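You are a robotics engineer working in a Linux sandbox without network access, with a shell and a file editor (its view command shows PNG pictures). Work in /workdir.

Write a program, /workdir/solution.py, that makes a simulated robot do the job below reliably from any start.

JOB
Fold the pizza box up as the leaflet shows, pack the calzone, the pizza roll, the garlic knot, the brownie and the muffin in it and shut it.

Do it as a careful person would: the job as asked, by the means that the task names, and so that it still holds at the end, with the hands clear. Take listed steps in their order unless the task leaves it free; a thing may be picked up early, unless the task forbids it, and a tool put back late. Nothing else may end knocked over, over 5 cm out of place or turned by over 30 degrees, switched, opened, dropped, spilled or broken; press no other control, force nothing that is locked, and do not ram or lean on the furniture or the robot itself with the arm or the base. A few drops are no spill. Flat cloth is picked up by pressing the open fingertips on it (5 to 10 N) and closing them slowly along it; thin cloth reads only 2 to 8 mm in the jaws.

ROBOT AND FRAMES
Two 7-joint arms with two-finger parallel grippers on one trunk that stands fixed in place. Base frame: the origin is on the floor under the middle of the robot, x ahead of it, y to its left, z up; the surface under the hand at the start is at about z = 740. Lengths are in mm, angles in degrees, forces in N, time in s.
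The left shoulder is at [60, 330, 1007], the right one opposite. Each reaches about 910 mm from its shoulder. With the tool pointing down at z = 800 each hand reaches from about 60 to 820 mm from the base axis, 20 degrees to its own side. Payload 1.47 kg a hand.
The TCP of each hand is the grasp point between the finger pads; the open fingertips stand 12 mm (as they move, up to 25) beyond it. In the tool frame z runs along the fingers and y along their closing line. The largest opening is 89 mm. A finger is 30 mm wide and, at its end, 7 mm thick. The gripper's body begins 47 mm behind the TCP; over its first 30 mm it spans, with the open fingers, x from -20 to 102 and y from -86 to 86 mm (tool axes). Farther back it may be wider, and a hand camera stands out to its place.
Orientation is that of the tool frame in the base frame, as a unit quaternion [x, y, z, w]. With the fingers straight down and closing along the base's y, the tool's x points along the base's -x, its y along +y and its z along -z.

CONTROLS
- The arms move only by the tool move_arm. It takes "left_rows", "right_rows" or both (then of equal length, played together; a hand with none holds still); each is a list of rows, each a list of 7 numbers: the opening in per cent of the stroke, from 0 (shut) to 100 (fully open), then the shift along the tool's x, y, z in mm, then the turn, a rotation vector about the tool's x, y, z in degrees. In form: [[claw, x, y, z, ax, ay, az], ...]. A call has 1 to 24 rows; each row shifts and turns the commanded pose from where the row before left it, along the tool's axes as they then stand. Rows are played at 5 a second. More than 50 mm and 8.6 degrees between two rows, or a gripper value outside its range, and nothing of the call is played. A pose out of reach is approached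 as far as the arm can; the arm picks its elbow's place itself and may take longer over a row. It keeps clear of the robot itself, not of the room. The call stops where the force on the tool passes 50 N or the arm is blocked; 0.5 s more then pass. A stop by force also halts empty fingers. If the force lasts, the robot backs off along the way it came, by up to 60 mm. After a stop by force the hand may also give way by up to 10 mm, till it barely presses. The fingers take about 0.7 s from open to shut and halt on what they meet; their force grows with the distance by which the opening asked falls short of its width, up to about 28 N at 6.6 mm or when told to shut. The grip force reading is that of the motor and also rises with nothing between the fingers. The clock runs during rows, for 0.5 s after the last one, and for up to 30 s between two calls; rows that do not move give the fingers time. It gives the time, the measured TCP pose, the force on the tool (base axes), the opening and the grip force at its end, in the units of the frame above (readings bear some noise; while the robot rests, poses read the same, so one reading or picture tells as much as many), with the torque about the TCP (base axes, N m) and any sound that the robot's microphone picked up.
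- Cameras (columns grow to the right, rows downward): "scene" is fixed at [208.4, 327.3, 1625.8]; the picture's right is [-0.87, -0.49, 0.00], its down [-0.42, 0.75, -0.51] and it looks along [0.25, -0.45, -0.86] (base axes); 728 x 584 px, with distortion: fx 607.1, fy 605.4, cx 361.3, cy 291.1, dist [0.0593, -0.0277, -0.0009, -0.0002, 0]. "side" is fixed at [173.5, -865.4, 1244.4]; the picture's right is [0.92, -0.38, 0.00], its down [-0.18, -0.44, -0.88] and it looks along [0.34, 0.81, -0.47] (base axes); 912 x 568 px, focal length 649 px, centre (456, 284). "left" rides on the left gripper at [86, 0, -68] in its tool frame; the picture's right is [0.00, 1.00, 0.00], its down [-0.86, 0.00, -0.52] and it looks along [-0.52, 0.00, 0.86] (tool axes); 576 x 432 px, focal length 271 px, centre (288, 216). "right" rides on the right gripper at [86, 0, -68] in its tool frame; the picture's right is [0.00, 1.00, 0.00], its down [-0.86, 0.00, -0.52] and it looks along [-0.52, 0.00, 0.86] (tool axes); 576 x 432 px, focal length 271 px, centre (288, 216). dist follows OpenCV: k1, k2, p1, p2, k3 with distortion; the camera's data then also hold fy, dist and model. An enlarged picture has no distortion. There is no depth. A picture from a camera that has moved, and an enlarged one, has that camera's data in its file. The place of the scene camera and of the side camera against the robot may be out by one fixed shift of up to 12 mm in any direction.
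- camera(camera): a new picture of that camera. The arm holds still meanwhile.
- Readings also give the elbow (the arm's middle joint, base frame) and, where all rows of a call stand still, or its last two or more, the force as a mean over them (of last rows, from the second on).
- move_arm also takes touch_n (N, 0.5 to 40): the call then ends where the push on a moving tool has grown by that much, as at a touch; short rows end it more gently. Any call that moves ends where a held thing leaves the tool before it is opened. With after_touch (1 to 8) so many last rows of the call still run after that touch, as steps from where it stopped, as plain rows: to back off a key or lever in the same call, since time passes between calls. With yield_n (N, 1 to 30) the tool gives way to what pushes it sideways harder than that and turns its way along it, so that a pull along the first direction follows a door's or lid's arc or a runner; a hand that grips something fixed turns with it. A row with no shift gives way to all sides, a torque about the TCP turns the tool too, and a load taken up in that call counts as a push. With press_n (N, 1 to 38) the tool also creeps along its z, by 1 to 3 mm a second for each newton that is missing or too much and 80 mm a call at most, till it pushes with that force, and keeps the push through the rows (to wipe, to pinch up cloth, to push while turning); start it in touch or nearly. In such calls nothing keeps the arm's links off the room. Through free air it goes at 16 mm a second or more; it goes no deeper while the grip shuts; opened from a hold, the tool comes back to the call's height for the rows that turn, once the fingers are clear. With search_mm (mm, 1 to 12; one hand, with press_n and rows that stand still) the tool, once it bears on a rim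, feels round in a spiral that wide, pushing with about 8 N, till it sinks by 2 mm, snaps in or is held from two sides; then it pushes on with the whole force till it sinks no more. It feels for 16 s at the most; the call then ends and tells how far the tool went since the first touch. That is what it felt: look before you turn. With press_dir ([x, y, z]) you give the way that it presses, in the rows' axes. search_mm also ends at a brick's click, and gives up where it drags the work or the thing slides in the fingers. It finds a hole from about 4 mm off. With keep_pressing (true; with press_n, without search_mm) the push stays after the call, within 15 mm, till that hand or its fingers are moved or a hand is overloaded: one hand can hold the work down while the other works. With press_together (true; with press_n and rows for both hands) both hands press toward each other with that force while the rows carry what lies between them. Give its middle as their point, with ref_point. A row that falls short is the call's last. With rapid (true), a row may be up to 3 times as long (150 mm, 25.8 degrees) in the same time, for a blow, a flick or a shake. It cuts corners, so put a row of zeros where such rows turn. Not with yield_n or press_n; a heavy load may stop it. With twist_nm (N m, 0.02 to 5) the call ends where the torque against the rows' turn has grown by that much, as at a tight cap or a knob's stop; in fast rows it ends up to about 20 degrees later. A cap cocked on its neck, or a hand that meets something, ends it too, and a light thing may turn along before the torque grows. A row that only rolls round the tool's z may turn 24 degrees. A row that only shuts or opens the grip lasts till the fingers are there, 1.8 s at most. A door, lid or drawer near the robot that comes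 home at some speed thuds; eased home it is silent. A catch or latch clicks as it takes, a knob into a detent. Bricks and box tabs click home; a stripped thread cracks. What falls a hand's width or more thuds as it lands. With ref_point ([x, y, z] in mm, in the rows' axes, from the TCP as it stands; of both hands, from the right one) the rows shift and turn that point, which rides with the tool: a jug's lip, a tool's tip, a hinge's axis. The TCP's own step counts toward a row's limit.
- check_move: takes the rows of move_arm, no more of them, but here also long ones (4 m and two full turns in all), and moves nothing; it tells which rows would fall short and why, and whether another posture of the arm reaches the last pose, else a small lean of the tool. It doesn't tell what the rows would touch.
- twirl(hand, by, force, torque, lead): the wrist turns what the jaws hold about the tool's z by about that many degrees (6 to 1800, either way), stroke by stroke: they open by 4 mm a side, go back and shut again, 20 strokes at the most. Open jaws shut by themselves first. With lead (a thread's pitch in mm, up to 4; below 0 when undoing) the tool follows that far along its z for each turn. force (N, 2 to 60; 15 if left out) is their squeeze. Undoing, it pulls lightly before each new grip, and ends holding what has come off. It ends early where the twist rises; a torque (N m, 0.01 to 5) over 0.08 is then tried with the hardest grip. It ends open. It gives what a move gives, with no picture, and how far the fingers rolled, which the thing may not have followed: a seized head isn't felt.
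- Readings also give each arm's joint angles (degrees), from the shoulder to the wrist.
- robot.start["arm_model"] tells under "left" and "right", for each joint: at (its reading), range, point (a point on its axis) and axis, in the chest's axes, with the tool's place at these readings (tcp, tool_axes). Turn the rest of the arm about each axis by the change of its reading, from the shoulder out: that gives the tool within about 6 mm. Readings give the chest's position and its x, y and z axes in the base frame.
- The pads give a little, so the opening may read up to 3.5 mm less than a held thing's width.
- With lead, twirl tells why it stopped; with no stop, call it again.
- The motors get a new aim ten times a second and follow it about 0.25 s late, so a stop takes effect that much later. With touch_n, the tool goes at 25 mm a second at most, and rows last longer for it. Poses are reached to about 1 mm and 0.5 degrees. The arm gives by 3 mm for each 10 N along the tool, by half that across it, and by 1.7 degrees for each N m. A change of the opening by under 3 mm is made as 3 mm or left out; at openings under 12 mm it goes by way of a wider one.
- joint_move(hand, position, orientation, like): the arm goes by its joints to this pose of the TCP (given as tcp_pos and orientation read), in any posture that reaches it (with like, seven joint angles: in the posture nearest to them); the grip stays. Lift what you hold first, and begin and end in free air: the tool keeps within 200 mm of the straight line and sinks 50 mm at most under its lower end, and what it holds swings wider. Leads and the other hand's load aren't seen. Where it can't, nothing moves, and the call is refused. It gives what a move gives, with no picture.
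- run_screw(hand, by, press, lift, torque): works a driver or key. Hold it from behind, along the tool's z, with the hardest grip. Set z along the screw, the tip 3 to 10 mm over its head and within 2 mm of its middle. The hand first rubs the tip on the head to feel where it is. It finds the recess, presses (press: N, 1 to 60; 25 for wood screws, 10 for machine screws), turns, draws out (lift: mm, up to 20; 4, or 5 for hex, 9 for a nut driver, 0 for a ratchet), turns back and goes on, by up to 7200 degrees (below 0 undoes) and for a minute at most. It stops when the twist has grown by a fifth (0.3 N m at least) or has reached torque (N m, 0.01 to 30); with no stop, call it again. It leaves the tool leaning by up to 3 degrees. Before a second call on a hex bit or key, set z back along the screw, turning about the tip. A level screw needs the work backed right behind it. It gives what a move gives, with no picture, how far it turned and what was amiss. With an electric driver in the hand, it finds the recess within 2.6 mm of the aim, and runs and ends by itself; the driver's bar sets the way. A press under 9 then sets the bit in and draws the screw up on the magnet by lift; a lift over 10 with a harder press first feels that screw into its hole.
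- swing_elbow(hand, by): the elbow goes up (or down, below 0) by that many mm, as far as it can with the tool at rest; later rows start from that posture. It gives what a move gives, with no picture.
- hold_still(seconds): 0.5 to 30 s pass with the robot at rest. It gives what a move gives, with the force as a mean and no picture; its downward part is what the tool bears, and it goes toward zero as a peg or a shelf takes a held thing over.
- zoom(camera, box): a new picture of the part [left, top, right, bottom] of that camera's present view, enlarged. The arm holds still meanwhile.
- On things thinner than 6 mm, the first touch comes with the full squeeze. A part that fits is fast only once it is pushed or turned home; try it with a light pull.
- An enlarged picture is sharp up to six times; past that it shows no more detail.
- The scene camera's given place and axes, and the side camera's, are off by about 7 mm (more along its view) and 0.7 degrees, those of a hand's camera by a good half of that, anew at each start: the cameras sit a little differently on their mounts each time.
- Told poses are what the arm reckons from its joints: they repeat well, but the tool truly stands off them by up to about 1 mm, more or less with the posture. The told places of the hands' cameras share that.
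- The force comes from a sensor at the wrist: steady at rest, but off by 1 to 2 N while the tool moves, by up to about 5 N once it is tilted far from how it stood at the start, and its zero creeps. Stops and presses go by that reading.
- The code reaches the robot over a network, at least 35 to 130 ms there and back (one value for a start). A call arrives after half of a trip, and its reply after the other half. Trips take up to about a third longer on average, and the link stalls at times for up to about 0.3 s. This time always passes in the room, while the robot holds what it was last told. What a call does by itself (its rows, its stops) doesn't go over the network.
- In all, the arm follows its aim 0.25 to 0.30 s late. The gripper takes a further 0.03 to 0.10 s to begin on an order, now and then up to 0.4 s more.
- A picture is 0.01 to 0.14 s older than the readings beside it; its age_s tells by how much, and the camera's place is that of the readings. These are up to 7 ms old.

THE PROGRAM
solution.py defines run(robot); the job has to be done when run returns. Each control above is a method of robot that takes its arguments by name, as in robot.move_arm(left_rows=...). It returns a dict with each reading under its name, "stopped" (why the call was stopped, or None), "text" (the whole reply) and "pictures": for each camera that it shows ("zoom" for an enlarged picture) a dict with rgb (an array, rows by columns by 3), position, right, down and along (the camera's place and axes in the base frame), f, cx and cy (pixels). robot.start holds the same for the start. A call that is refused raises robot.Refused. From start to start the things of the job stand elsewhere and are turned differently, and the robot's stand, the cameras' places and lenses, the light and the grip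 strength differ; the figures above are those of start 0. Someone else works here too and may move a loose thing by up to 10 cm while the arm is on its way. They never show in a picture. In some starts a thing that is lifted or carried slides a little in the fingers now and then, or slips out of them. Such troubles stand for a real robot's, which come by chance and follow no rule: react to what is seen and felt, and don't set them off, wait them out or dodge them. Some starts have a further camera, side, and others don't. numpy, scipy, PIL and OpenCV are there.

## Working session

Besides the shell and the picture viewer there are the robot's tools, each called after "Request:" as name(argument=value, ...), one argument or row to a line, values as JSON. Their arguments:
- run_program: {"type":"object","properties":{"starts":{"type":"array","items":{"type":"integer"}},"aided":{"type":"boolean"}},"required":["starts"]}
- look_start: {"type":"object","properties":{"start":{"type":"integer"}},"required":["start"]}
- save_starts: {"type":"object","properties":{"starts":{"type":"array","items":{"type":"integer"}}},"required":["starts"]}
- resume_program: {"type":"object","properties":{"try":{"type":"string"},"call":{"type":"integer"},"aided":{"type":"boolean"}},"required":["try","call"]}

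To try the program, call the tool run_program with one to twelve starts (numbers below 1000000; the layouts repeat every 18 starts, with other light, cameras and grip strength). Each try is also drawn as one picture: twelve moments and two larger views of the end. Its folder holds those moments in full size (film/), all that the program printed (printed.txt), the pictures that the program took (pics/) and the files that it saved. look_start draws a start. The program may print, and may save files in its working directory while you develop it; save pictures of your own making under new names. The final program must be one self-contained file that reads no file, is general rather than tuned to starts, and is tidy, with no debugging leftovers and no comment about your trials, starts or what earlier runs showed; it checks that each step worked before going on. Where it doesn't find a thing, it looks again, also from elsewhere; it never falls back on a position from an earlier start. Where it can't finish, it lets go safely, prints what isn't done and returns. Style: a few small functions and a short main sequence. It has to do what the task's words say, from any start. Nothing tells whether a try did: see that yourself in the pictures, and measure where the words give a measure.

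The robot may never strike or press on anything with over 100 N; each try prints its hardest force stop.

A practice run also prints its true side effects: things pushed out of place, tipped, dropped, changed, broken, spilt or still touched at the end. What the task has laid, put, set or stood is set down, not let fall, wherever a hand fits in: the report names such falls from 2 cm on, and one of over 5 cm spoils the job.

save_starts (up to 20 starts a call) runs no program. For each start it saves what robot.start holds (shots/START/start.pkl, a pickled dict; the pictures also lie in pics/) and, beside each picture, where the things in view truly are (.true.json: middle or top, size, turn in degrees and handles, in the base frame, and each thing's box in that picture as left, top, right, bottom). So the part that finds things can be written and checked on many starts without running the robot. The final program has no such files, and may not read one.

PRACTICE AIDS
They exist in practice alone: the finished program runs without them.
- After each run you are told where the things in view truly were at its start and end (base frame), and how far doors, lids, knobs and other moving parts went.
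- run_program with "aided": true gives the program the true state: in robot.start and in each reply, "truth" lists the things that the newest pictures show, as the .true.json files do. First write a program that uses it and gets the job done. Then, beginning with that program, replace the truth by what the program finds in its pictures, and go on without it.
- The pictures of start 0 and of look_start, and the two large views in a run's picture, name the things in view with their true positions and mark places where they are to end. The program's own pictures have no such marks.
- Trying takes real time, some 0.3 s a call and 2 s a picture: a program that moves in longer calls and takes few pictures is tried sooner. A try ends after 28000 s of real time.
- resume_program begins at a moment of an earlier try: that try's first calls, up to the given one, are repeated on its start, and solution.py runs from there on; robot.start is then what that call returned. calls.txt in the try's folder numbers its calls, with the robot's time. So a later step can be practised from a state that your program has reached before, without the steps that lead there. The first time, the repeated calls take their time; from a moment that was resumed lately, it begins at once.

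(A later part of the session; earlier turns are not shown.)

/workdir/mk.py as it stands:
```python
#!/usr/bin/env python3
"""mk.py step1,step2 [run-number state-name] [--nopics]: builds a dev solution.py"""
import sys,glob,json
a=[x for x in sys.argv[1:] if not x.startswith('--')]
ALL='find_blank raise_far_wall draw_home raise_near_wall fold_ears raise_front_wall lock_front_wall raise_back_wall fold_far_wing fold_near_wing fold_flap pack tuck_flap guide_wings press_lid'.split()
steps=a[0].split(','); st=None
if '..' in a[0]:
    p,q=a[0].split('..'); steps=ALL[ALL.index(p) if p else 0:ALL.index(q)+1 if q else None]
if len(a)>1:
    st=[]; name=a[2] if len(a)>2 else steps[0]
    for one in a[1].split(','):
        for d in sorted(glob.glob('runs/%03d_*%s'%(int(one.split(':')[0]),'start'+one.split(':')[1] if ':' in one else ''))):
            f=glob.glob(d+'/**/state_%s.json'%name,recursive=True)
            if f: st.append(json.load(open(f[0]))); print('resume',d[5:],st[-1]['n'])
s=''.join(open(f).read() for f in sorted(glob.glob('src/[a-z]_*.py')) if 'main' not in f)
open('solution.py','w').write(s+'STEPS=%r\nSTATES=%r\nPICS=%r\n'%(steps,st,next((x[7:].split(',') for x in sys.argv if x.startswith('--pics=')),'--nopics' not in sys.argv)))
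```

View /workdir/v/a.png

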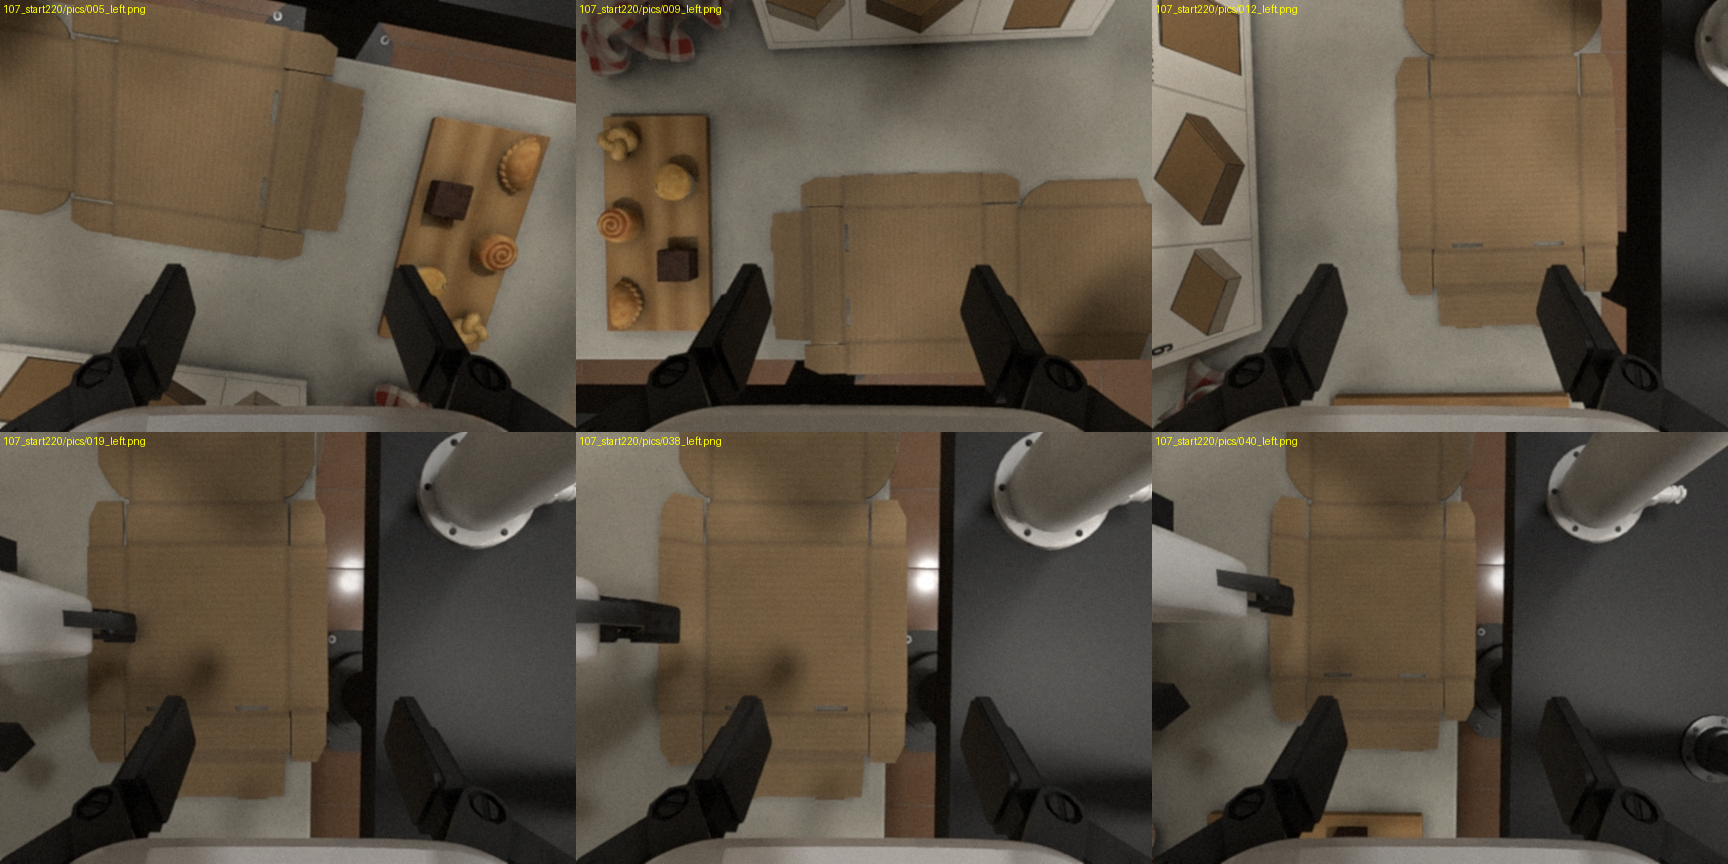

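View /workdir/runs/107_start220/film.png

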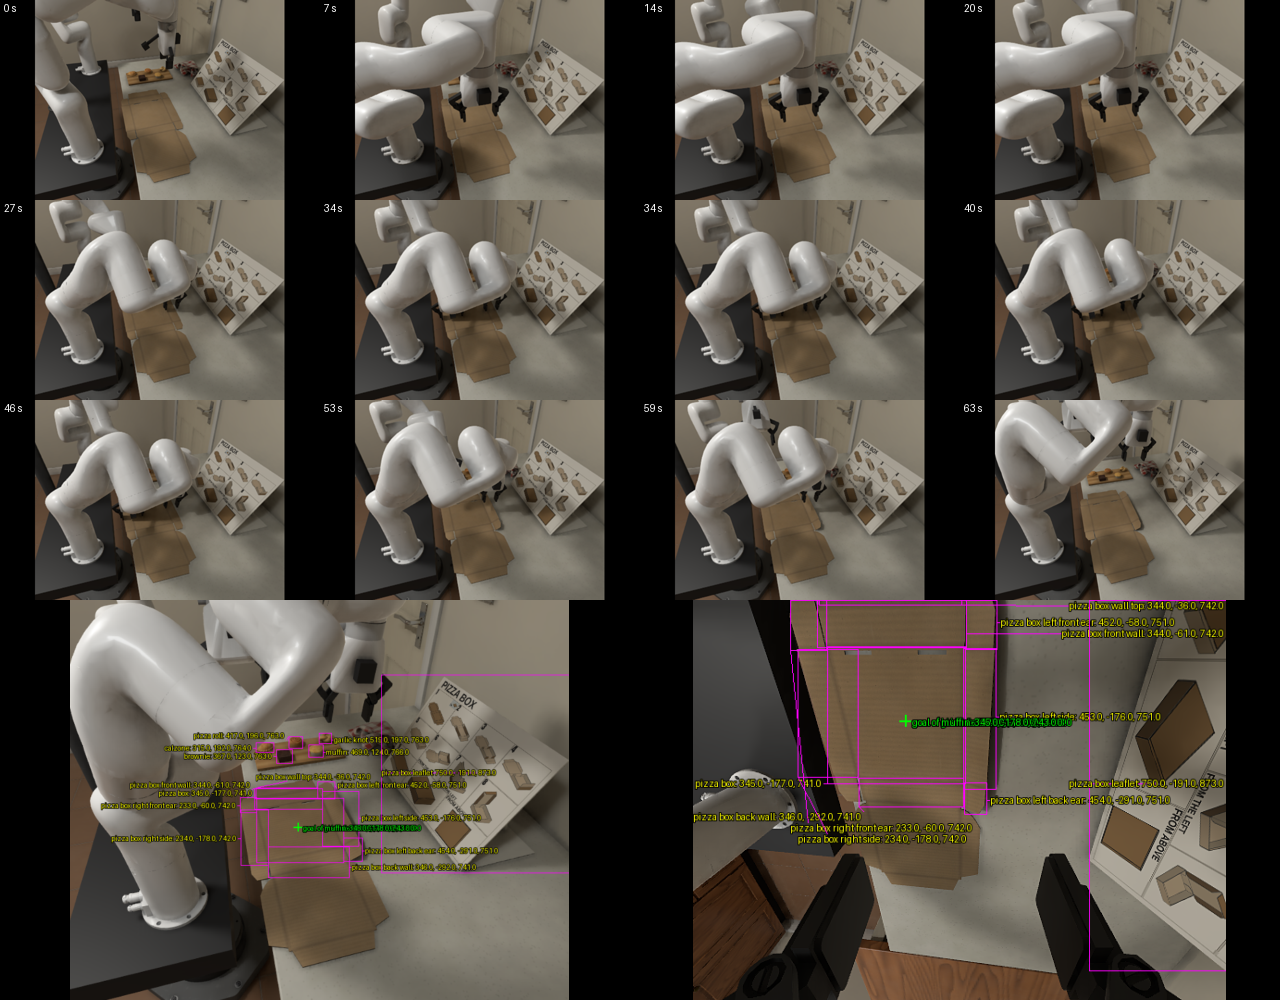

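View /workdir/runs/107_start221/film.png

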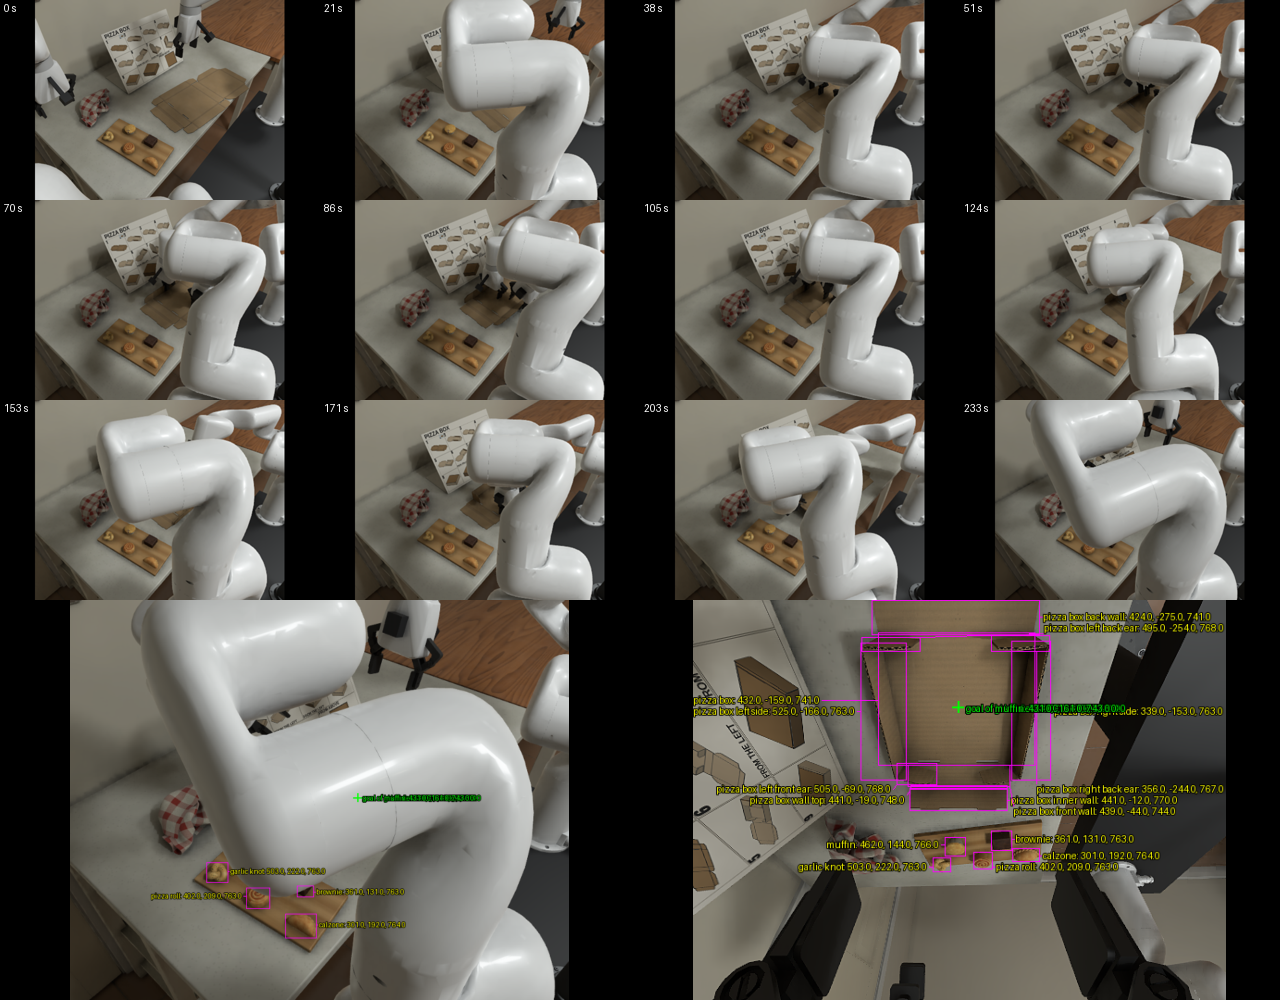

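```bash
cd /workdir && cat probe.py; cat sm.sh st.sh; cat src/d_lid.py
```

```text
import numpy as np
def run(robot):
    for cam in ('scene', 'side', 'left', 'right'):
        try: r = robot.camera(camera=cam)
        except Exception as e: continue
        if cam in ('scene','side'):
            for t in r.get('truth', []):
                if 'pizza box' in t['name']: print(cam, t['name'], t.get('centre'), t.get('yaw'), t.get('now'))
    print({k: r[k] for k in r if 'gripper' in k or 'tcp' in k or 'force' in k})
#!/bin/bash
# sm.sh run: one-screen summary
for d in runs/$(printf %03d $1)_*; do echo "## $d: $(grep '^==' $d/log.txt | tail -1)"; grep -E "FAILED|REACH|SHORT|refused|rejump|Not done" $d/log.txt | cut -c1-170 | head -${2:-8}; grep STOPPED $d/log.txt | grep -v "left the tool" | cut -c1-150 | head -4;  grep after $d/log.txt | tail -1 | sed 's/\.0//g; s/  */ /g' | cut -c1-170; done
#!/bin/bash
# st.sh run step [starts...]: short log of one step
r=$1; st=$2; shift; shift
for d in runs/$(printf %03d $r)_*; do [ -n "$1" ] && [[ ! " $* " =~ " ${d##*start} " ]] && continue; echo "## $d"; sed -n "/== $st/,/ after /p" $d/log.txt | python3 -c "
import sys,re
t=sys.stdin.read()
t=re.sub(r'\n     \(',' (',t); t=re.sub(r'(-?\d+\.\d*)',lambda m:str(round(float(m[1]))),t); t=re.sub(r' +',' ',t).replace('[ ','[').replace(' ]',']')
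t=re.sub(r' [lr]be=\d+','',t); t=re.sub(r'STOPPED.*left the tool.*','(left tool)',t); t=re.sub(r'\n +bw~-?0 lid -?0','',t)
if '$BOX'=='': t=re.sub(r'(?<!after) \(\[\d+, -?\d+, \d+\], -?\d+, \d+\)','',t)
print('\n'.join(l[:150] for l in t.rstrip().split('\n')[1:]))"; done


# ---------------------------------------------------------------- the lid

FOR_FAR_WING, FOR_NEAR_WING, FOR_SHUTTING = Box((400, -95), -5), Box((440, -105), 16), Box((415, -75), -3)
REST = 38


class Lid:
    """The lid's frame for given angles of the back wall and of the lid: u, along the lid, into its inner face."""

    def __init__(self, box, back, lid=0):
        cos, sin = cos_sin(back)
        self.hinge = box.at(0, -94 - 43 * cos, 1.5 + 43 * sin)
        self.axes = box.axes @ rot(X, -back - lid) @ np.diag([1, -1, 1])

    def at(self, u, along, inward):
        return self.hinge + self.axes @ [u, along, inward]

    def pose(self, point, approach, closing, claw):
        """A pose from vectors in the lid's frame; the fingers point along approach, tool y along closing."""
        z, y = self.axes @ approach, self.axes @ closing
        return tip_pose(self.at(*point), np.column_stack([np.cross(y, z), y, z]), claw)

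    def on_wing(self, side, angle, claw=0, back=0):
        """The grip on the front end of a wing folded by that angle, or that much short of it."""
        cos, sin = cos_sin(angle)
        out, normal = np.array([side * cos, 0, sin]), np.array([-side * sin, 0, cos])
        approach = -0.94 * Y - 0.342 * out
        return self.pose(side * 84.5 * X + 142 * Y + 21 * out - back * approach, approach, -normal, claw)

    def lifting(self, firmness=1):
        """The grip on the flat far wing, drawn out and tipped back so that the back wall bends and not the hinge."""
        position, axes, claw = self.on_wing(1, 0, back=4 * firmness)
        return tip_pose(position + 24.4 * axes[:, 2], rot(self.axes[:, 0], 7 * firmness) @ axes, claw)

    def on_flap(self, angle, claw=0, back=0):
        cos, sin = cos_sin(angle)
        out = np.array([0, cos, sin])
        return self.pose(178 * Y + (15 + back) * out, -out, np.array([0, sin, -cos]), claw)

    def on_end(self, along):
        """The firm grip on the lid's front end with the flap folded onto it."""
        return self.pose((0, along, 3.5), -Y, -Z, 0)

    def astride(self, outer, inner):
        """The pose over the lid's front end with the ends of the two pads at these (along, inward) points."""
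        span = np.r_[0, np.subtract(inner, outer)]
        opening = np.linalg.norm(span)
        closing = -span / opening
        return self.pose(np.r_[0, outer] + span / 2, np.cross(closing, X), closing, opening / MM_PER_CLAW)


def on_front(box, claw=0, z=9):
    return Edge(box, "left", Y, 180).pose(90.5, z, claw, finger=0)


def take_front_wall(arms, eye):
    """Looks for the box and pinches its front wall with the left hand."""
    for _ in range(3):
        eye.find_box(RIM, -20, 10, 180)
        hover(arms, "left", on_front(eye.box, 30, 55), 80)
        if not arms.touch("left", -46 * Z, 8):
            arms.work("left", on_front(eye.box))
            if 7 < arms.width("left") < 12:
                return
            arms.work("left", on_front(eye.box, 30))
    raise Failed("the left hand has no hold of the front wall")


def raise_back_wall(arms, eye):
    """Tips the box up so that the right hand gets round the lid's far wing, and swings the lid upright by it."""
    VIEW[0] = 'right'  # DEV
    take_front_wall(arms, eye)
    box = eye.box = FOR_FAR_WING
    tipped = [Box(box.centre, box.yaw, tilt) for tilt in (25, 17, 8, 0)]
    lid = Lid(tipped[0], -2.2, -1.4)
    hover(arms, "right", lid.on_wing(1, 0, 50, 70), 220)
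    arms.work("left", on_front(box), on_front(tipped[0]), step=15)
    log(arms, 'tilted', hand='left', box=box, pic=True)  # DEV
    arms.work("right", lid.on_wing(1, 0, 50), step=20)
    arms.pinch("right", "the far wing", lid.on_wing(1, 0))
    log(arms, 'grip', hand='right', box=box, pic=True)  # DEV
    arms.move({"left": [on_front(b) for b in tipped[1:]],
               "right": [Lid(b, a).lifting(a / 32) for b, a in zip(tipped[1:], (8, 20, 32))]}, 15)
    log(arms, 'flat', hand='right', box=box, pic=True)  # DEV
    arms.pinch("right", "the far wing", *[Lid(box, a).lifting() for a in (42, 52, 61, 70, 79, 88)])
    log(arms, 'up', hand='right', box=box, pic=True)  # DEV


def fold_wing(arms, box, side, back):
    """Folds the held wing past square, waits for the crease to set and lets go with the lid at rest."""
    lid = Lid(box, back)
    arms.pinch("right", "the wing", *[lid.on_wing(side, a) for a in range(15, 106, 15)])
    log(arms, 'rolled', hand='right', box=box, pic=True)  # DEV
    arms.call("hold_still", seconds=6)
    log(arms, 'held', hand='right', box=box, pic=True)  # DEV
    arms.work("right", *[Lid(box, b).on_wing(side, a) for a, b in np.linspace((105, back), (60, REST), 5)[1:]], step=20)
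    log(arms, 'back', hand='right', box=box, pic=True)  # DEV
    lid = Lid(box, REST)
    arms.work("right", lid.on_wing(side, 60, 25))
    arms.work("right", lid.on_wing(side, 60, 25, 80), step=25)
    log(arms, 'free', hand='right', box=box, pic=True)  # DEV


def fold_far_wing(arms, eye):
    fold_wing(arms, eye.box, 1, 88)


def fold_near_wing(arms, eye):
    """Turns the box so that the right hand reaches the near wing, and folds that."""
    VIEW[0] = 'right'  # DEV
    box = eye.box = FOR_NEAR_WING
    lid = Lid(box, REST)
    arms.move({"left": [on_front(box)], "right": [lid.on_wing(-1, 0, 80, 90)]})
    arms.travel("right", lid.on_wing(-1, 0, 80, 90))
    log(arms, 'before', hand='right', box=box, pic=True)  # DEV
    arms.work("right", lid.on_wing(-1, 0, 80), step=25)
    arms.pinch("right", "the near wing", lid.on_wing(-1, 0))
    log(arms, 'grip', hand='right', box=box, pic=True)  # DEV
    arms.work("right", *[Lid(box, a).on_wing(-1, 0) for a in (48, 58, 68)], step=20)
    fold_wing(arms, box, -1, 68)


def fold_flap(arms, eye):
    """Folds the flap at the front end of the lid past square."""
    VIEW[0] = 'right'  # DEV
    box = eye.box
    lid = Lid(box, REST)
    arms.travel("right", lid.on_flap(0, 80, 70))
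    log(arms, 'before', hand='right', box=box, pic=True)  # DEV
    arms.work("right", lid.on_flap(0, 80), step=25)
    arms.pinch("right", "the flap", lid.on_flap(0))
    log(arms, 'grip', hand='right', box=box, pic=True)  # DEV
    arms.pinch("right", "the flap", *[Lid(box, b).on_flap(a) for a, b in np.linspace((0, REST), (120, 15), 9)[1:]])
    log(arms, 'bent', hand='right', box=box, pic=True)  # DEV
    arms.call("hold_still", seconds=4)
    arms.work("right", *[Lid(box, b).on_flap(a) for a, b in np.linspace((120, 15), (68, REST), 4)[1:]], step=20)
    arms.work("right", lid.on_flap(68, 30))
    arms.work("right", lid.on_flap(68, 30, 50), step=25)
    log(arms, 'free', hand='right', box=box, pic=True)  # DEV


def tuck_flap(arms, eye):
    """Backs the lid with one finger while the other folds the flap right over, and starts the lid's hinge."""
    VIEW[0] = 'side'; VIEW[1] = (0, -100, 100); VIEW[2] = 500  # DEV
    take_front_wall(arms, eye)
    box = eye.box = FOR_SHUTTING
    arms.work("left", on_front(box))
    lid = Lid(box, 27)
    arms.jump("right", *lid.astride((250, -25), (250, 55))[:2])
    arms.travel("right", lid.astride((235, -25), (235, 55)))
    arms.work("right", lid.astride((160, -25), (160, 55)), step=20)
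    log(arms, 'astride', hand='right', box=box, pic=True)  # DEV
    arms.work("right", *[Lid(box, back).astride((160, -1.5), (160, 68)) for back in (30, 40, 48)], step=20)
    lid = Lid(box, 48)
    way = [(166, (205, 55)), (168, (199, 25)), (166, (180, 27)), (160, (164, 22)), (150, (150, 14)), (143, (143, 10.5))]
    arms.work("right", *[lid.astride((along, -1.5), inner) for along, inner in way[:2]], step=10)
    arms.work("right", *[lid.astride((along, -1.5), inner) for along, inner in way[2:]], step=6)
    arms.pinch("right", "the lid", lid.on_end(143), within=(5, 16))
    log(arms, 'tuck', hand='right', box=box, pic=True)  # DEV
    arms.work("right", *[Lid(box, back).on_end(143) for back in range(58, 89, 10)], step=20)
    log(arms, 'upright', hand='right', box=box, pic=True)  # DEV
    arms.swing_elbow("right", 1120)
    arms.work("left", on_front(box, 30))
    hover(arms, "left", (box.at(-140, 250, 150), *arms.aim["left"][1:]))
    arms.pinch("right", "the lid", *[Lid(box, 88, a).on_end(146) for a in range(10, 41, 10)], step=15, within=(5, 16))
    log(arms, 'hinge', hand='right', box=box, pic=True)  # DEV
    arms.call("hold_still", seconds=6)
```

```bash
cd /workdir && ./mk.py ..lock_front_wall --pics=raise_front_wall
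```

```text
(no output)
```

Request:
run_program(
  starts=[220,221],
  aided=true,
)

```text
start 220: the program ran to its end; ended at 56 s after 36 calls; force stops 0; side effects: none; picture: runs/108_start220/film.png
truly, at the start (base frame, mm): pizza box middle [351.0, -175.0, 741.0], turned -179.0 degrees; calzone middle [315.0, 192.0, 764.0], turned -89.0 degrees; pizza box inside top [351.0, -176.0, 743.0], turned -179.0 degrees; pizza roll middle [417.0, 196.0, 763.0], turned -89.0 degrees; garlic knot middle [519.0, 197.0, 763.0], turned -89.0 degrees; brownie middle [367.0, 123.0, 763.0], turned -89.0 degrees; muffin middle [469.0, 124.0, 766.0], turned -89.0 degrees; pizza box left front ear middle [459.0, -55.0, 741.0], turned to -0.0 degrees (shut 90.0, open 0.0); pizza box left side middle [462.0, -172.0, 741.0], turned to 0.0 degrees (shut 90.0, open 0.0); pizza box front wall middle [349.0, -59.0, 741.0], turned to -0.0 degrees (shut 90.0, open 0.0); pizza box wall top middle [348.0, -34.0, 741.0], turned to 0.0 degrees (shut 90.0, open 0.0); pizza box inner wall middle [348.0, -10.0, 741.0], turned to 0.0 degrees (shut 90.0, open 0.0); pizza box left back ear middle [464.0, -287.0, 741.0], turned to 0.0 degrees (shut 90.0, open 0.0); pizza box back wall middle [354.0, -290.0, 741.0], turned to -0.0 degrees (shut 90.0, open 0.0); pizza box right front ear middle [238.0, -59.0, 741.0], turned to -0.0 degrees (shut 90.0, open 0.0); pizza box right side middle [240.0, -177.0, 741.0], turned to 0.0 degrees (shut 90.0, open 0.0)
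truly, at the end (base frame, mm): pizza box middle [345.0, -177.0, 741.0], turned -180.0 degrees; calzone middle [315.0, 192.0, 764.0], turned -89.0 degrees; pizza box inside top [345.0, -178.0, 743.0], turned -180.0 degrees; pizza roll middle [417.0, 196.0, 763.0], turned -89.0 degrees; brownie middle [367.0, 123.0, 763.0], turned -89.0 degrees; muffin middle [469.0, 124.0, 766.0], turned -89.0 degrees; pizza box left side middle [453.0, -176.0, 751.0], turned to 26.5 degrees (shut 90.0, open 0.0); pizza box left front ear middle [452.0, -58.0, 751.0], turned to -0.0 degrees (shut 90.0, open 0.0); pizza box left back ear middle [454.0, -291.0, 751.0], turned to 0.0 degrees (shut 90.0, open 0.0); pizza box front wall middle [344.0, -61.0, 742.0], turned to 0.0 degrees (shut 90.0, open 0.0); pizza box back wall middle [346.0, -292.0, 741.0], turned to 0.0 degrees (shut 90.0, open 0.0); pizza box wall top middle [344.0, -36.0, 742.0], turned to -0.0 degrees (shut 90.0, open 0.0); pizza box inner wall middle [343.0, -12.0, 742.0], turned to -0.0 degrees (shut 90.0, open 0.0); pizza box right side middle [234.0, -178.0, 742.0], turned to 0.1 degrees (shut 90.0, open 0.0); pizza box left lid wing middle [448.0, -405.0, 742.0], turned to 0.0 degrees (shut 90.0, open 0.0); pizza box right front ear middle [233.0, -60.0, 742.0], turned to 0.0 degrees (shut 90.0, open 0.0)
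truly, parts that move: pizza box left front ear turns from 90 (shut) to 0 (open) degrees: -0 at the start, -0 to -0 on the way, -0 at the end; pizza box left side turns from 90 (shut) to 0 (open) degrees: 0 at the start, 0 to 26.5 on the way, 26.5 at the end; pizza box front wall turns from 90 (shut) to 0 (open) degrees: -0 at the start, -0 to 0.1 on the way, 0 at the end; pizza box wall top turns from 90 (shut) to 0 (open) degrees: 0 at the start, 0 to 0 on the way, -0 at the end; pizza box inner wall turns from 90 (shut) to 0 (open) degrees: 0 at the start, 0 to 0 on the way, -0 at the end; pizza box left back ear turns from 90 (shut) to 0 (open) degrees: 0 at the start, 0 to 0 on the way, 0 at the end; pizza box back wall turns from 90 (shut) to 0 (open) degrees: -0 at the start, -0 to 0.2 on the way, 0 at the end; pizza box right front ear turns from 90 (shut) to 0 (open) degrees: -0 at the start, -0 to -0 on the way, 0 at the end
FAILED raise_far_wall the box was not found

start 221: the program ran to its end; ended at 263 s after 159 calls; force stops 0; side effects: none; picture: runs/108_start221/film.png
truly, at the start (base frame, mm): pizza box middle [374.0, -173.0, 741.0], turned 171.0 degrees; calzone middle [301.0, 192.0, 764.0], turned -83.0 degrees; pizza box inside top [374.0, -175.0, 743.0], turned 171.0 degrees; pizza roll middle [402.0, 209.0, 763.0], turned -83.0 degrees; garlic knot middle [503.0, 222.0, 763.0], turned -83.0 degrees; brownie middle [361.0, 131.0, 763.0], turned -83.0 degrees; muffin middle [462.0, 144.0, 766.0], turned -83.0 degrees; pizza box left side middle [484.0, -191.0, 741.0], turned to 0.0 degrees (shut 90.0, open 0.0); dishtowel middle [677.0, 156.0, 768.0], its own corners [[634.0, 176.0, 741.0], [664.0, 237.0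, 766.0], [632.0, 220.0, 768.0], [717.0, 38.0, 754.0]], 16% lying open; pizza box front wall middle [393.0, -59.0, 741.0], turned to -0.0 degrees (shut 90.0, open 0.0); pizza box left front ear middle [503.0, -75.0, 741.0], turned to -0.0 degrees (shut 90.0, open 0.0); pizza box left back ear middle [465.0, -304.0, 741.0], turned to 0.0 degrees (shut 90.0, open 0.0); pizza box back wall middle [356.0, -287.0, 741.0], turned to -0.0 degrees (shut 90.0, open 0.0); pizza box wall top middle [397.0, -34.0, 741.0], turned to 0.0 degrees (shut 90.0, open 0.0); pizza box inner wall middle [401.0, -10.0, 741.0], turned to 0.0 degrees (shut 90.0, open 0.0); pizza box right side middle [265.0, -155.0, 741.0], turned to 0.0 degrees (shut 90.0, open 0.0)
truly, at the end (base frame, mm): pizza box middle [430.0, -159.0, 742.0], turned 175.0 degrees; calzone middle [301.0, 192.0, 764.0], turned -83.0 degrees; pizza box inside top [430.0, -161.0, 743.0], turned 175.0 degrees; pizza roll middle [402.0, 209.0, 763.0], turned -83.0 degrees; garlic knot middle [503.0, 222.0, 763.0], turned -83.0 degrees; brownie middle [361.0, 131.0, 763.0], turned -83.0 degrees; muffin middle [462.0, 144.0, 766.0], turned -83.0 degrees; pizza box left front ear middle [500.0, -74.0, 764.0], turned to 89.5 degrees (shut 90.0, open 0.0); pizza box wall top middle [438.0, -69.0, 785.0], turned to 81.6 degrees (shut 90.0, open 0.0); pizza box inner wall middle [437.0, -72.0, 764.0], turned to 97.4 degrees (shut 90.0, open 0.0); pizza box front wall middle [438.0, -65.0, 763.0], turned to 89.4 degrees (shut 90.0, open 0.0); pizza box left side middle [520.0, -166.0, 763.0], turned to 88.6 degrees (shut 90.0, open 0.0); pizza box right front ear middle [375.0, -64.0, 764.0], turned to 89.5 degrees (shut 90.0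, open 0.0); pizza box lid middle [413.0, -385.0, 741.0], turned to 0.1 degrees (shut 90.0, open 0.0); pizza box back wall middle [421.0, -275.0, 742.0], turned to -0.1 degrees (shut 90.0, open 0.0); pizza box right back ear middle [358.0, -245.0, 764.0], turned to 89.3 degrees (shut 90.0, open 0.0)
truly, parts that move: pizza box left side turns from 90 (shut) to 0 (open) degrees: 0 at the start, 0 to 135.4 on the way, 88.6 at the end; pizza box front wall turns from 90 (shut) to 0 (open) degrees: -0 at the start, -0.3 to 90.8 on the way, 89.4 at the end; pizza box left front ear turns from 90 (shut) to 0 (open) degrees: -0 at the start, -2.2 to 157.6 on the way, 89.5 at the end; pizza box left back ear turns from 90 (shut) to 0 (open) degrees: 0 at the start, -2.2 to 159.1 on the way, 90.7 at the end; pizza box back wall turns from 90 (shut) to 0 (open) degrees: -0 at the start, -0.5 to 0.5 on the way, -0.1 at the end; pizza box wall top turns from 90 (shut) to 0 (open) degrees: 0 at the start, 0 to 81.6 on the way, 81.6 at the end; pizza box inner wall turns from 90 (shut) to 0 (open) degrees: 0 at the start, -3.4 to 131.8 on the way, 97.4 at the end; pizza box right side turns from 90 (shut) to 0 (open) degrees: 0 at the start, 0 to 136.5 on the way, 88.6 at the end
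== end call 159 t 262.9
```

```bash
cd /workdir && cat runs/108_start220/log.txt | cut -c1-200; echo; sed -n '/== raise_near_wall/,$p' runs/108_start221/log.txt | grep -v "^ *bw" | cut -c1-200
```

```text
== find_blank call 0 t 0.0
    survey [ 350.9 -173.7    0.9] share 0.38 [-1.6  0.7 -5.5 -0.  -0.1 -0. ] ('err', array([-0.1,  1.3, -0.1]))
    after ([351.0, -175.0, 741.0], -179.0, 0) 
        bw~-0 lid 0
== raise_far_wall call 10 t 18.9
    find [ 347.8 -175.6    1. ] share 0.36  ('err', array([-3.2, -0.6, -0. ]))
arc 0.7 p [102.4  -0.6  25.7] e [ 5.6 -0.6  1.2] F [ 9.9 -0.8 -0.7] w 55.0 O [-6.6  1.   8.4]
arc 5.9 p [99.5 -1.2 30.9] e [ 5.5 -1.2  0.6] F [11.7 -0.9 -1.7] w 55.7 O [-8.9  1.3  8.8]
arc 11.6 p [98.4 -1.5 37.7] e [ 6.  -1.5  0.8] F [12.8 -1.2 -2. ] w 56.0 O [-10.1   1.1  10.3]
arc 17.4 p [96.5 -1.8 44.5] e [ 6.2 -1.8  1.5] F [12.5 -0.8 -1.2] w 56.0 O [-10.2   0.8   9.5]
arc 20.7 p [86.7 -0.4 48.7] e [-0.3 -0.4  0.3] F [0.1 0.3 0. ] w 53.8 O [-1.8 -0.5  6.7]
pried p [112.3  -0.1  42.8] e [-0.4 -0.1  0.1] F [-0.2  0.2 -0.2] w 53.8 O [-1.6 -0.5  6.8]
jam p [89.8 -1.6 62.8] e [0. 0. 0.] F [0.  0.3 0.1] w 31.4 O [-0.7  0.8  1.9]
    find [ 343.  -177.5    0.3] share 0.29  ('err', array([-2. , -0.5,  0.3]))
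    find [ 340.3 -177.2   -0.4] share 0.23  ('err', array([-4.7, -0.2, -0.4]))
    find [ 341.7 -177.5   -0.1] share 0.23  ('err', array([-3.3, -0.5, -0.1]))
FAILED raise_far_wall the box was not found
    after ([345.0, -177.0, 741.0], -180.0, 0) ls=26

== raise_near_wall call 39 t 68.2
arc -0.1 p [-105.6   -0.8   24.8] e [-8.8 -0.8  0.4] F [-13.1   3.7   4.1] w 54.3 O [7.5 0.6 7.6]
arc 1.1 p [-104.5   -0.2   26. ] e [-8.5 -0.2 -4.3] F [-11.5   0.8  -2.9] w 53.6 O [8.7 0.7 7.5]
arc 8.0 p [-102.9   -0.6   34.6] e [-7.1 -0.6 -3.1] F [-9.4  0.7 -2.5] w 55.2 O [7.1 0.1 7.8]
arc 12.5 p [-102.2   -0.4   40.6] e [-8.6 -0.4 -3.8] F [-11.8   0.1  -2.3] w 56.0 O [9.4 0.8 7. ]
arc 18.2 p [-100.5   -1.1   47.7] e [-9.  -1.1 -3. ] F [-12.7   0.9  -1.9] w 56.0 O [10.5 -0.   6.5]
arc 23.9 p [-98.   -1.9  54.6] e [-9.2 -1.9 -1.5] F [-12.9   0.6   1.4] w 56.0 O [11.2  0.   5. ]
arc 29.9 p [-95.3  -2.1  61.8] e [-9.3 -2.1  0.9] F [-14.2   2.9   5.5] w 56.4 O [11.9 -0.1  5.4]
pried p [-113.1    0.1   42.5] e [-0.4  0.1 -0.1] F [-0.   0.5 -0.1] w 53.6 O [ 3.7 -1.1  8.7]
over p [-54.5  -1.5  46.7] e [-6.6 -1.5  0.2] F [-9.1  0.9  1.9] w 33.1 O [ 7.9 -0.   0.1]
    after ([429.0, -157.0, 741.0], 175.0, 0) ls=90 rs=80
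== fold_ears call 61 t 107.2
hold p [-0.7 58.4 18.6] e [ 0.9 -0.8  3.3] F [ 0.5 -0.7  4.7] w 88.8 O [ 0.1  0.  -0.3]
ear p [ 84.1 -71.1  36. ] e [ 0.3 -0.1 -0. ] F [ 0.9 -0.9 -0.5] w 19.2 O [-0.2  0.1  5.3]
eared p [  84.  -116.8   90.1] e [-0.3  0.2  0.1] F [-0.3 -0.3 -0.6] w 49.1 O [-0.   0.3  5. ]
ear p [-83.5 -71.2  35.8] e [ 0.3 -0.2 -0.2] F [-0.7 -0.9 -0.2] w 20.4 O [-0.2  0.3  5.1]
eared p [ -84.2 -117.4   90.4] e [ 0.2 -0.4  0.4] F [ 0.3  0.2 -0.2] w 48.8 O [0.3 0.2 5.1]
   ears [[-0.0, -0.0], [-0.009999999776482582, -0.019999999552965164]]
hold p [ -0.1 -48.   18.1] e [1.6 1.6 5.2] F [ 1.9 -0.4  9.9] w 88.8 O [ 0.3  0.3 -1.1]
ear p [84.6 71.5 35.3] e [ 0.8  0.5 -0.7] F [ 0.6  1.5 -0.7] w 20.0 O [ 1.1 -0.5  9.9]
eared p [ 83.9 117.4  89.1] e [-0.5  0.4 -0.9] F [ 0.1  0.6 -1.7] w 48.4 O [ 1.1 -0.9 10. ]
ear p [-83.8  71.   35.5] e [-0.  -0.  -0.5] F [-0.5  1.  -1.1] w 20.0 O [ 1.2 -0.8 10. ]
eared p [-84.  117.7  89.4] e [ 0.4  0.7 -0.6] F [ 0.2  0.3 -0.9] w 49.1 O [ 1.3 -0.9  9.5]
   ears [[0.019999999552965164, 0.019999999552965164], [-0.009999999776482582, -0.009999999776482582]]
    after ([430.0, -157.0, 741.0], 175.0, 0) rbe=89 lbe=91 rs=79 ls=78 rfe=81 lfe=81
== raise_front_wall call 98 t 177.2
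arc -0.4 p [  0.6 157.3  24.5] e [0.6 7.4 0.1] F [-1.2 10.   4. ] w 54.9 O [ 1.1 -1.9 14.8]
     ([429.0, -158.0, 741.0], 175.0, 0) rbe=89 lbe=91 lfe=81 rfe=81 rs=79
arc 10.3 p [ -0.  155.   35.2] e [-0.   7.8 -1.9] F [ 0.4 10.3  0.5] w 54.9 O [ 0.4 -4.6 15.2]
     ([429.0, -160.0, 741.0], 175.0, 0) iw=4 wt=4 fw=3 rbe=89 lbe=91 lfe=81 rfe=81 rs=79
arc 23.3 p [ -0.1 150.8  48.2] e [-0.1  7.5 -1.3] F [-0.5 10.9  1.5] w 54.9 O [ 0.3 -5.2 15.6]
     ([429.0, -160.0, 741.0], 175.0, 0) iw=10 wt=10 fw=6 rbe=89 lbe=91 lfe=81 rfe=81 rs=79
arc 35.8 p [  0.1 145.1  60.7] e [ 0.1  7.2 -0.5] F [-0.2  9.1  1.5] w 54.9 O [ 0.4 -5.3 15.2]
     ([429.0, -160.0, 741.0], 175.0, 0) iw=13 wt=14 fw=11 rbe=89 lbe=91 lfe=81 rfe=81 rs=79
arc 46.7 p [ -0.8 130.9  71.6] e [-0.8  0.8 -0. ] F [ 0.3 -0.1 -0.5] w 52.8 O [ 0.6 -4.9 15.2]
     ([429.0, -160.0, 741.0], 175.0, 0) wt=7 rbe=89 lbe=91 rfe=81 lfe=81 rs=79
pried p [ -0.8 166.6  62.6] e [-0.8  0.9  0.8] F [ 0.5  0.4 -0.4] w 52.8 O [-0.1 -5.1 15.7]
     ([429.0, -160.0, 741.0], 175.0, 0) wt=7 rbe=89 lbe=91 rs=79 rfe=81 ls=78
under p [ -0.3 140.5  17.2] e [-0.3  5.3 -1.3] F [-0.9  7.2  0.1] w 88.8 O [ 0.7 -4.6 14.9]
     ([429.0, -160.0, 741.0], 175.0, 0) wt=6 rbe=89 lfe=81 rfe=81 lbe=91 rs=79
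up p [ -0.5 146.1  67.6] e [-0.5  2.   1. ] F [ 0.9  4.3 -1.2] w 27.6 O [ 0.5 -5.1 15. ]
     ([429.0, -160.0, 741.0], 175.0, 0) iw=5 wt=18 fw=36 rbe=89 lbe=91 rfe=81 lfe=81 rs=79
grip p [ -0.4 153.8  60.3] e [-0.4  1.7  1. ] F [ 1.6  2.4 -1. ] w 3.2 O [ 0.7 -5.1 14.8]
     ([429.0, -160.0, 741.0], 175.0, 0) iw=-3 wt=6 fw=42 rbe=89 lbe=91 rfe=81 lfe=81 rs=79
low p [ -0.5 159.7  42.3] e [-0.5  1.4  3.9] F [-1.8  5.2  5.1] w 3.2 O [ 0.9 -4.3 14.8]
     ([429.0, -160.0, 741.0], 175.0, 0) iw=19 wt=29 fw=10 rbe=89 lbe=91 rfe=81 lfe=81 rs=79
turn [ 0.   5.7 -9.9] p [ -0.3 161.4  33.4] e [-0.3 -0.4  7.8] F [-5.5  3.9 12.2] w 2.9 O [ 1.  -4.2 14.5]
turn [  0.    7.1 -11. ] p [ -0.6 160.7  33.5] e [-0.6 -3.5  9.9] F [-3.7  0.5 14.2] w 3.2 O [ 1.1 -4.1 14.4]
turn [  0.    7.7 -11.4] p [ -0.1 154.7  35.9] e [-0.1 -5.4 11.6] F [-5.1 -1.5 16.1] w 3.2 O [ 1.1 -3.5 14.3]
turn [  0.    8.2 -11.2] p [  0.  146.4  37.3] e [ 0.  -6.5 12.5] F [-5.2 -1.9 17.4] w 2.9 O [ 1.4 -1.8 14.4]
turn [  0.    8.1 -10.9] p [ -0.2 138.5  36.8] e [-0.2 -7.8 12.5] F [-3.4 -3.1 17.8] w 2.9 O [ 1.4 -1.3 14.3]
turn [  0.    7.3 -10.7] p [ -0.1 129.9  34.2] e [-0.1 -8.6 12.2] F [-1.8 -5.  17.5] w 3.2 O [ 1.4 -1.2 14.3]
     ([430.0, -159.0, 741.0], 175.0, 0) iw=103 wt=11 rfe=81 lfe=81 rbe=89 lbe=91 rs=78
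free p [ -0.3 122.9  66.3] e [-0.3  1.1  0.6] F [0.3 0.4 0.1] w 30.8 O [ 1.3 -0.7 14.6]
     ([429.0, -159.0, 741.0], 175.0, 0) iw=66 wt=13 fw=13 rbe=89 lfe=81 rfe=81 lbe=91 rs=78
    after ([429.0, -159.0, 741.0], 175.0, 0) iw=66 wt=13 fw=13 rbe=89 lfe=81 rfe=81 lbe=91 rs=78
== lock_front_wall call 133 t 222.5
roll p [ 51.5 109.   62.7] e [-0.5  2.1  1.5] F [0.6 3.  0.2] w 40.4 O [ 1.2 -1.4 14.3]
roll p [ 51.9 100.7  62.8] e [-0.6 -1.6  6.6] F [-0.2  1.1  7.4] w 36.8 O [ 1.5 -1.  14.1]
roll p [51.6 96.1 57.6] e [-1.  -4.2 10.1] F [-0.6 -1.2  9.9] w 32.8 O [ 1.4 -1.  14. ]
roll p [52.  92.3 55.3] e [-1.  -7.9 16.6] F [-4.8 -3.3 20.8] w 28.9 O [ 1.6 -1.  14. ]
roll p [51.1 95.4 40.4] e [-1.9 -8.8  7.1] F [-0.8 -8.2  7.2] w 20.4 O [ 1.5  0.6 13.9]
pinch p [50.6 93.4 40.8] e [-1.4 -2.7  3.5] F [ 0.3 -3.9  2.7] w 13.3 O [ 1.3  0.6 14. ]
down p [51.  92.5 39.9] e [-1.   1.5  8.5] F [-6.7  7.1 15.4] w 9.2 O [ 1.5  0.2 13.6]
STOPPED stopped in row 3 (right hand): the held thing left the tool; the commanded pose is now the measured one
seat p [-64.9  77.9  70.9] e [0.5 0.2 4. ] F [-0.6 -2.5  8.2] w 0.0 O [ 0.7  0.4 -0.5]
seat p [-65.   77.8  70.8] e [0.4 0.  5.4] F [ 0.6 -1.2  9.9] w 0.0 O [ 0.6  0.9 -0.3]
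seat p [-64.9  78.   70.6] e [0.5 0.3 6.7] F [-1.  -3.5 14.5] w 0.0 O [ 0.8  1.  -1. ]
seat p [-65.   77.9  70.5] e [0.4 0.1 8.1] F [-0.  -2.1 16. ] w 0.0 O [ 1.2  1.1 -1. ]
seat p [-65.   77.9  70.5] e [0.4 0.1 9.6] F [-0.1 -2.1 17.7] w 0.0 O [ 1.2  0.7 -1. ]
seat p [-65.1  77.9  70.4] e [ 0.3  0.1 11. ] F [-0.7 -2.7 21.8] w 0.0 O [ 1.3  1.2 -1.1]
seat p [-65.1  78.1  70.3] e [ 0.3  0.3 12.4] F [-0.8 -3.4 23.8] w 0.0 O [ 1.6  0.8 -1.3]
ease p [-65.2  78.3  69.4] e [ 0.2  0.5 11.5] F [-0.5 -2.3 21.8] w 0.0 O [-0.6 -2.  -0.8]
seat p [-65.1  78.6  69.3] e [ 0.3  0.8 12.9] F [-0.8 -3.1 25.1] w 0.0 O [-1.  -1.8 -0.6]
ease p [-65.   78.1  69.1] e [ 0.4  0.3 12.7] F [-1.2 -4.6 25. ] w 0.0 O [-2.1  0.8 -0.5]
SOUND ['heard: click, click']
ease p [-65.   78.3  68.3] e [ 0.4  0.5 11.9] F [-0.7 -3.9 22.9] w 0.0 O [-0.   0.3 -0.7]
open p [-65.   78.4  68.3] e [ 0.4  0.6 11.9] F [-0.7 -3.8 22.8] w 0.0 O [ 0.1  0.3 -0.4]
    after ([430.0, -159.0, 742.0], 175.0, 0) lfe=90 wt=82 iw=97 fw=89 ls=89 rfe=90 rbe=89
== end call 159 t 262.9
```

```bash
cd /workdir && for r in 080 088 102; do for d in runs/${r}_*; do echo -n "$d: "; sed -n '/== raise_front_wall/,/ after /p' $d/log.txt | grep after | sed 's/\.0//g; s/ [lr][bf]e=[0-9]*//g; s/ [lr]s=[0-9]*//g' | tr -d '\n'; echo -n "   pre:"; sed -n '/== fold_ears/,/ after /p' $d/log.txt | grep after | sed 's/\.0//g' | cut -c10-28; done; done; echo; for r in 085 087 090 107; do for d in runs/${r}_*; do echo -n "${d##*start}:$(awk '$2<130 && /camera/{printf "%d ", $2}' $d/calls.txt); "; done; echo; done; cp probe.py solution.py
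```

```text
runs/080_start27:     after ([428, -157, 741], 176, 0) iw=64 wt=16 fw=15   pre: ([428, -155, 741],
runs/080_start30:    pre:runs/080_start32:     after ([428, -159, 741], 175, 0) iw=66 wt=13 fw=14   pre: ([427, -158, 741],
runs/080_start33:     after ([430, -155, 741], 174, 0) iw=62 wt=19 fw=14   pre: ([430, -154, 741],
runs/080_start34:     after ([431, -158, 741], 174, 0) iw=68 wt=11 fw=15   pre: ([430, -156, 741],
runs/080_start35:     after ([434, -160, 741], 177, 0) iw=61 wt=16 fw=17   pre: ([434, -158, 741],
runs/080_start36:     after ([428, -159, 741], 175, 0) iw=64 wt=15 fw=13   pre: ([428, -158, 741],
runs/080_start41:     after ([431, -161, 741], 176, 0) iw=64 wt=14 fw=14   pre: ([432, -160, 741],
runs/080_start42:     after ([431, -159, 741], 175, 0) iw=59 wt=20 fw=16   pre: ([431, -157, 741],
runs/080_start43:     after ([429, -160, 741], 176, 0) iw=68 wt=11 fw=13   pre: ([429, -159, 741],
runs/080_start46:     after ([430, -158, 741], 175, 0) iw=64 wt=15 fw=14   pre: ([430, -157, 741],
runs/080_start47:     after ([430, -160, 741], 176, 0) iw=66 wt=14 fw=13   pre: ([430, -158, 741],
runs/088_start193:     after ([431, -157, 741], 175, 0) iw=60 wt=19 fw=17   pre: ([431, -155, 741],
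runs/088_start201:     after ([432, -159, 741], 175, 0) iw=64 wt=16 fw=14   pre: ([432, -158, 741],
runs/088_start203:     after ([432, -160, 741], 176, 0) iw=63 wt=18 fw=12   pre: ([431, -159, 741],
runs/102_start193:     after ([431, -157, 741], 175, 0) iw=63 wt=15 fw=15   pre: ([431, -156, 741],
runs/102_start212:     after ([431, -156, 741], 174, 0) iw=61 wt=20 fw=14   pre: ([431, -154, 741],
runs/102_start215:     after ([431, -158, 741], 176, 0) iw=63 wt=17 fw=14   pre: ([432, -157, 741],
runs/102_start216:     after ([428, -159, 741], 175, 0) iw=63 wt=15 fw=14   pre: ([428, -158, 741],
runs/102_start217:     after ([429, -159, 741], 176, 0) iw=61 wt=19 fw=15   pre: ([428, -157, 741],
runs/102_start33:     after ([431, -156, 741], 175, 0) iw=62 wt=19 fw=14   pre: ([430, -154, 741],

180:7 15 20 31 70 ; 181:12 19 24 34 72 ; 182:7 14 19 30 68 ; 183:7 14 19 29 66 ; 184:9 16 21 31 70 ; 185:8 16 20 31 69 ; 186:9 17 21 32 70 ; 187:11 18 23 33 69 ; 188:7 14 19 30 67 ; 189:8 15 20 31 69 ; 190:9 16 21 31 70 ; 191:8 15 20 31 68 ; 
192:8 16 20 30 65 ; 193:9 17 22 32 70 ; 194:8 16 20 31 68 ; 195:7 14 19 29 67 ; 196:5 12 17 27 64 ; 197:7 15 19 30 69 100 ; 198:12 19 24 34 71 ; 199:7 14 19 28 65 ; 200:8 15 19 29 66 ; 201:7 15 20 30 67 ; 202:7 15 19 30 69 ; 203:8 16 20 30 67 ; 
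204:8 16 21 30 68 ; 205:12 19 24 33 70 101 ; 206:8 16 20 30 68 99 ; 207:5 13 17 28 68 100 ; 208:9 17 21 32 73 ; 209:7 14 19 30 68 99 ; 210:11 19 23 33 72 ; 211:8 16 20 31 69 ; 212:8 16 20 30 68 ; 213:7 15 19 29 67 98 ; 214:9 17 21 31 69 ; 215:8 16 20 31 70 ; 
218:11 18 23 33 69 99 ; 219:7 14 18 28 64 ; 220:8 16 20 29 53 54 56 ; 221:9 16 20 30 67 ; 222:8 15 19 29 65 ; 223:8 16 20 30 67 ; 224:9 17 21 31 71 ; 225:8 15 20 31 71 ; 226:8 15 19 29 66 ; 227:8 15 20 30 67 ; 228:7 14 18 28 66 ; 229:10 17 21 31 70 ; 
```

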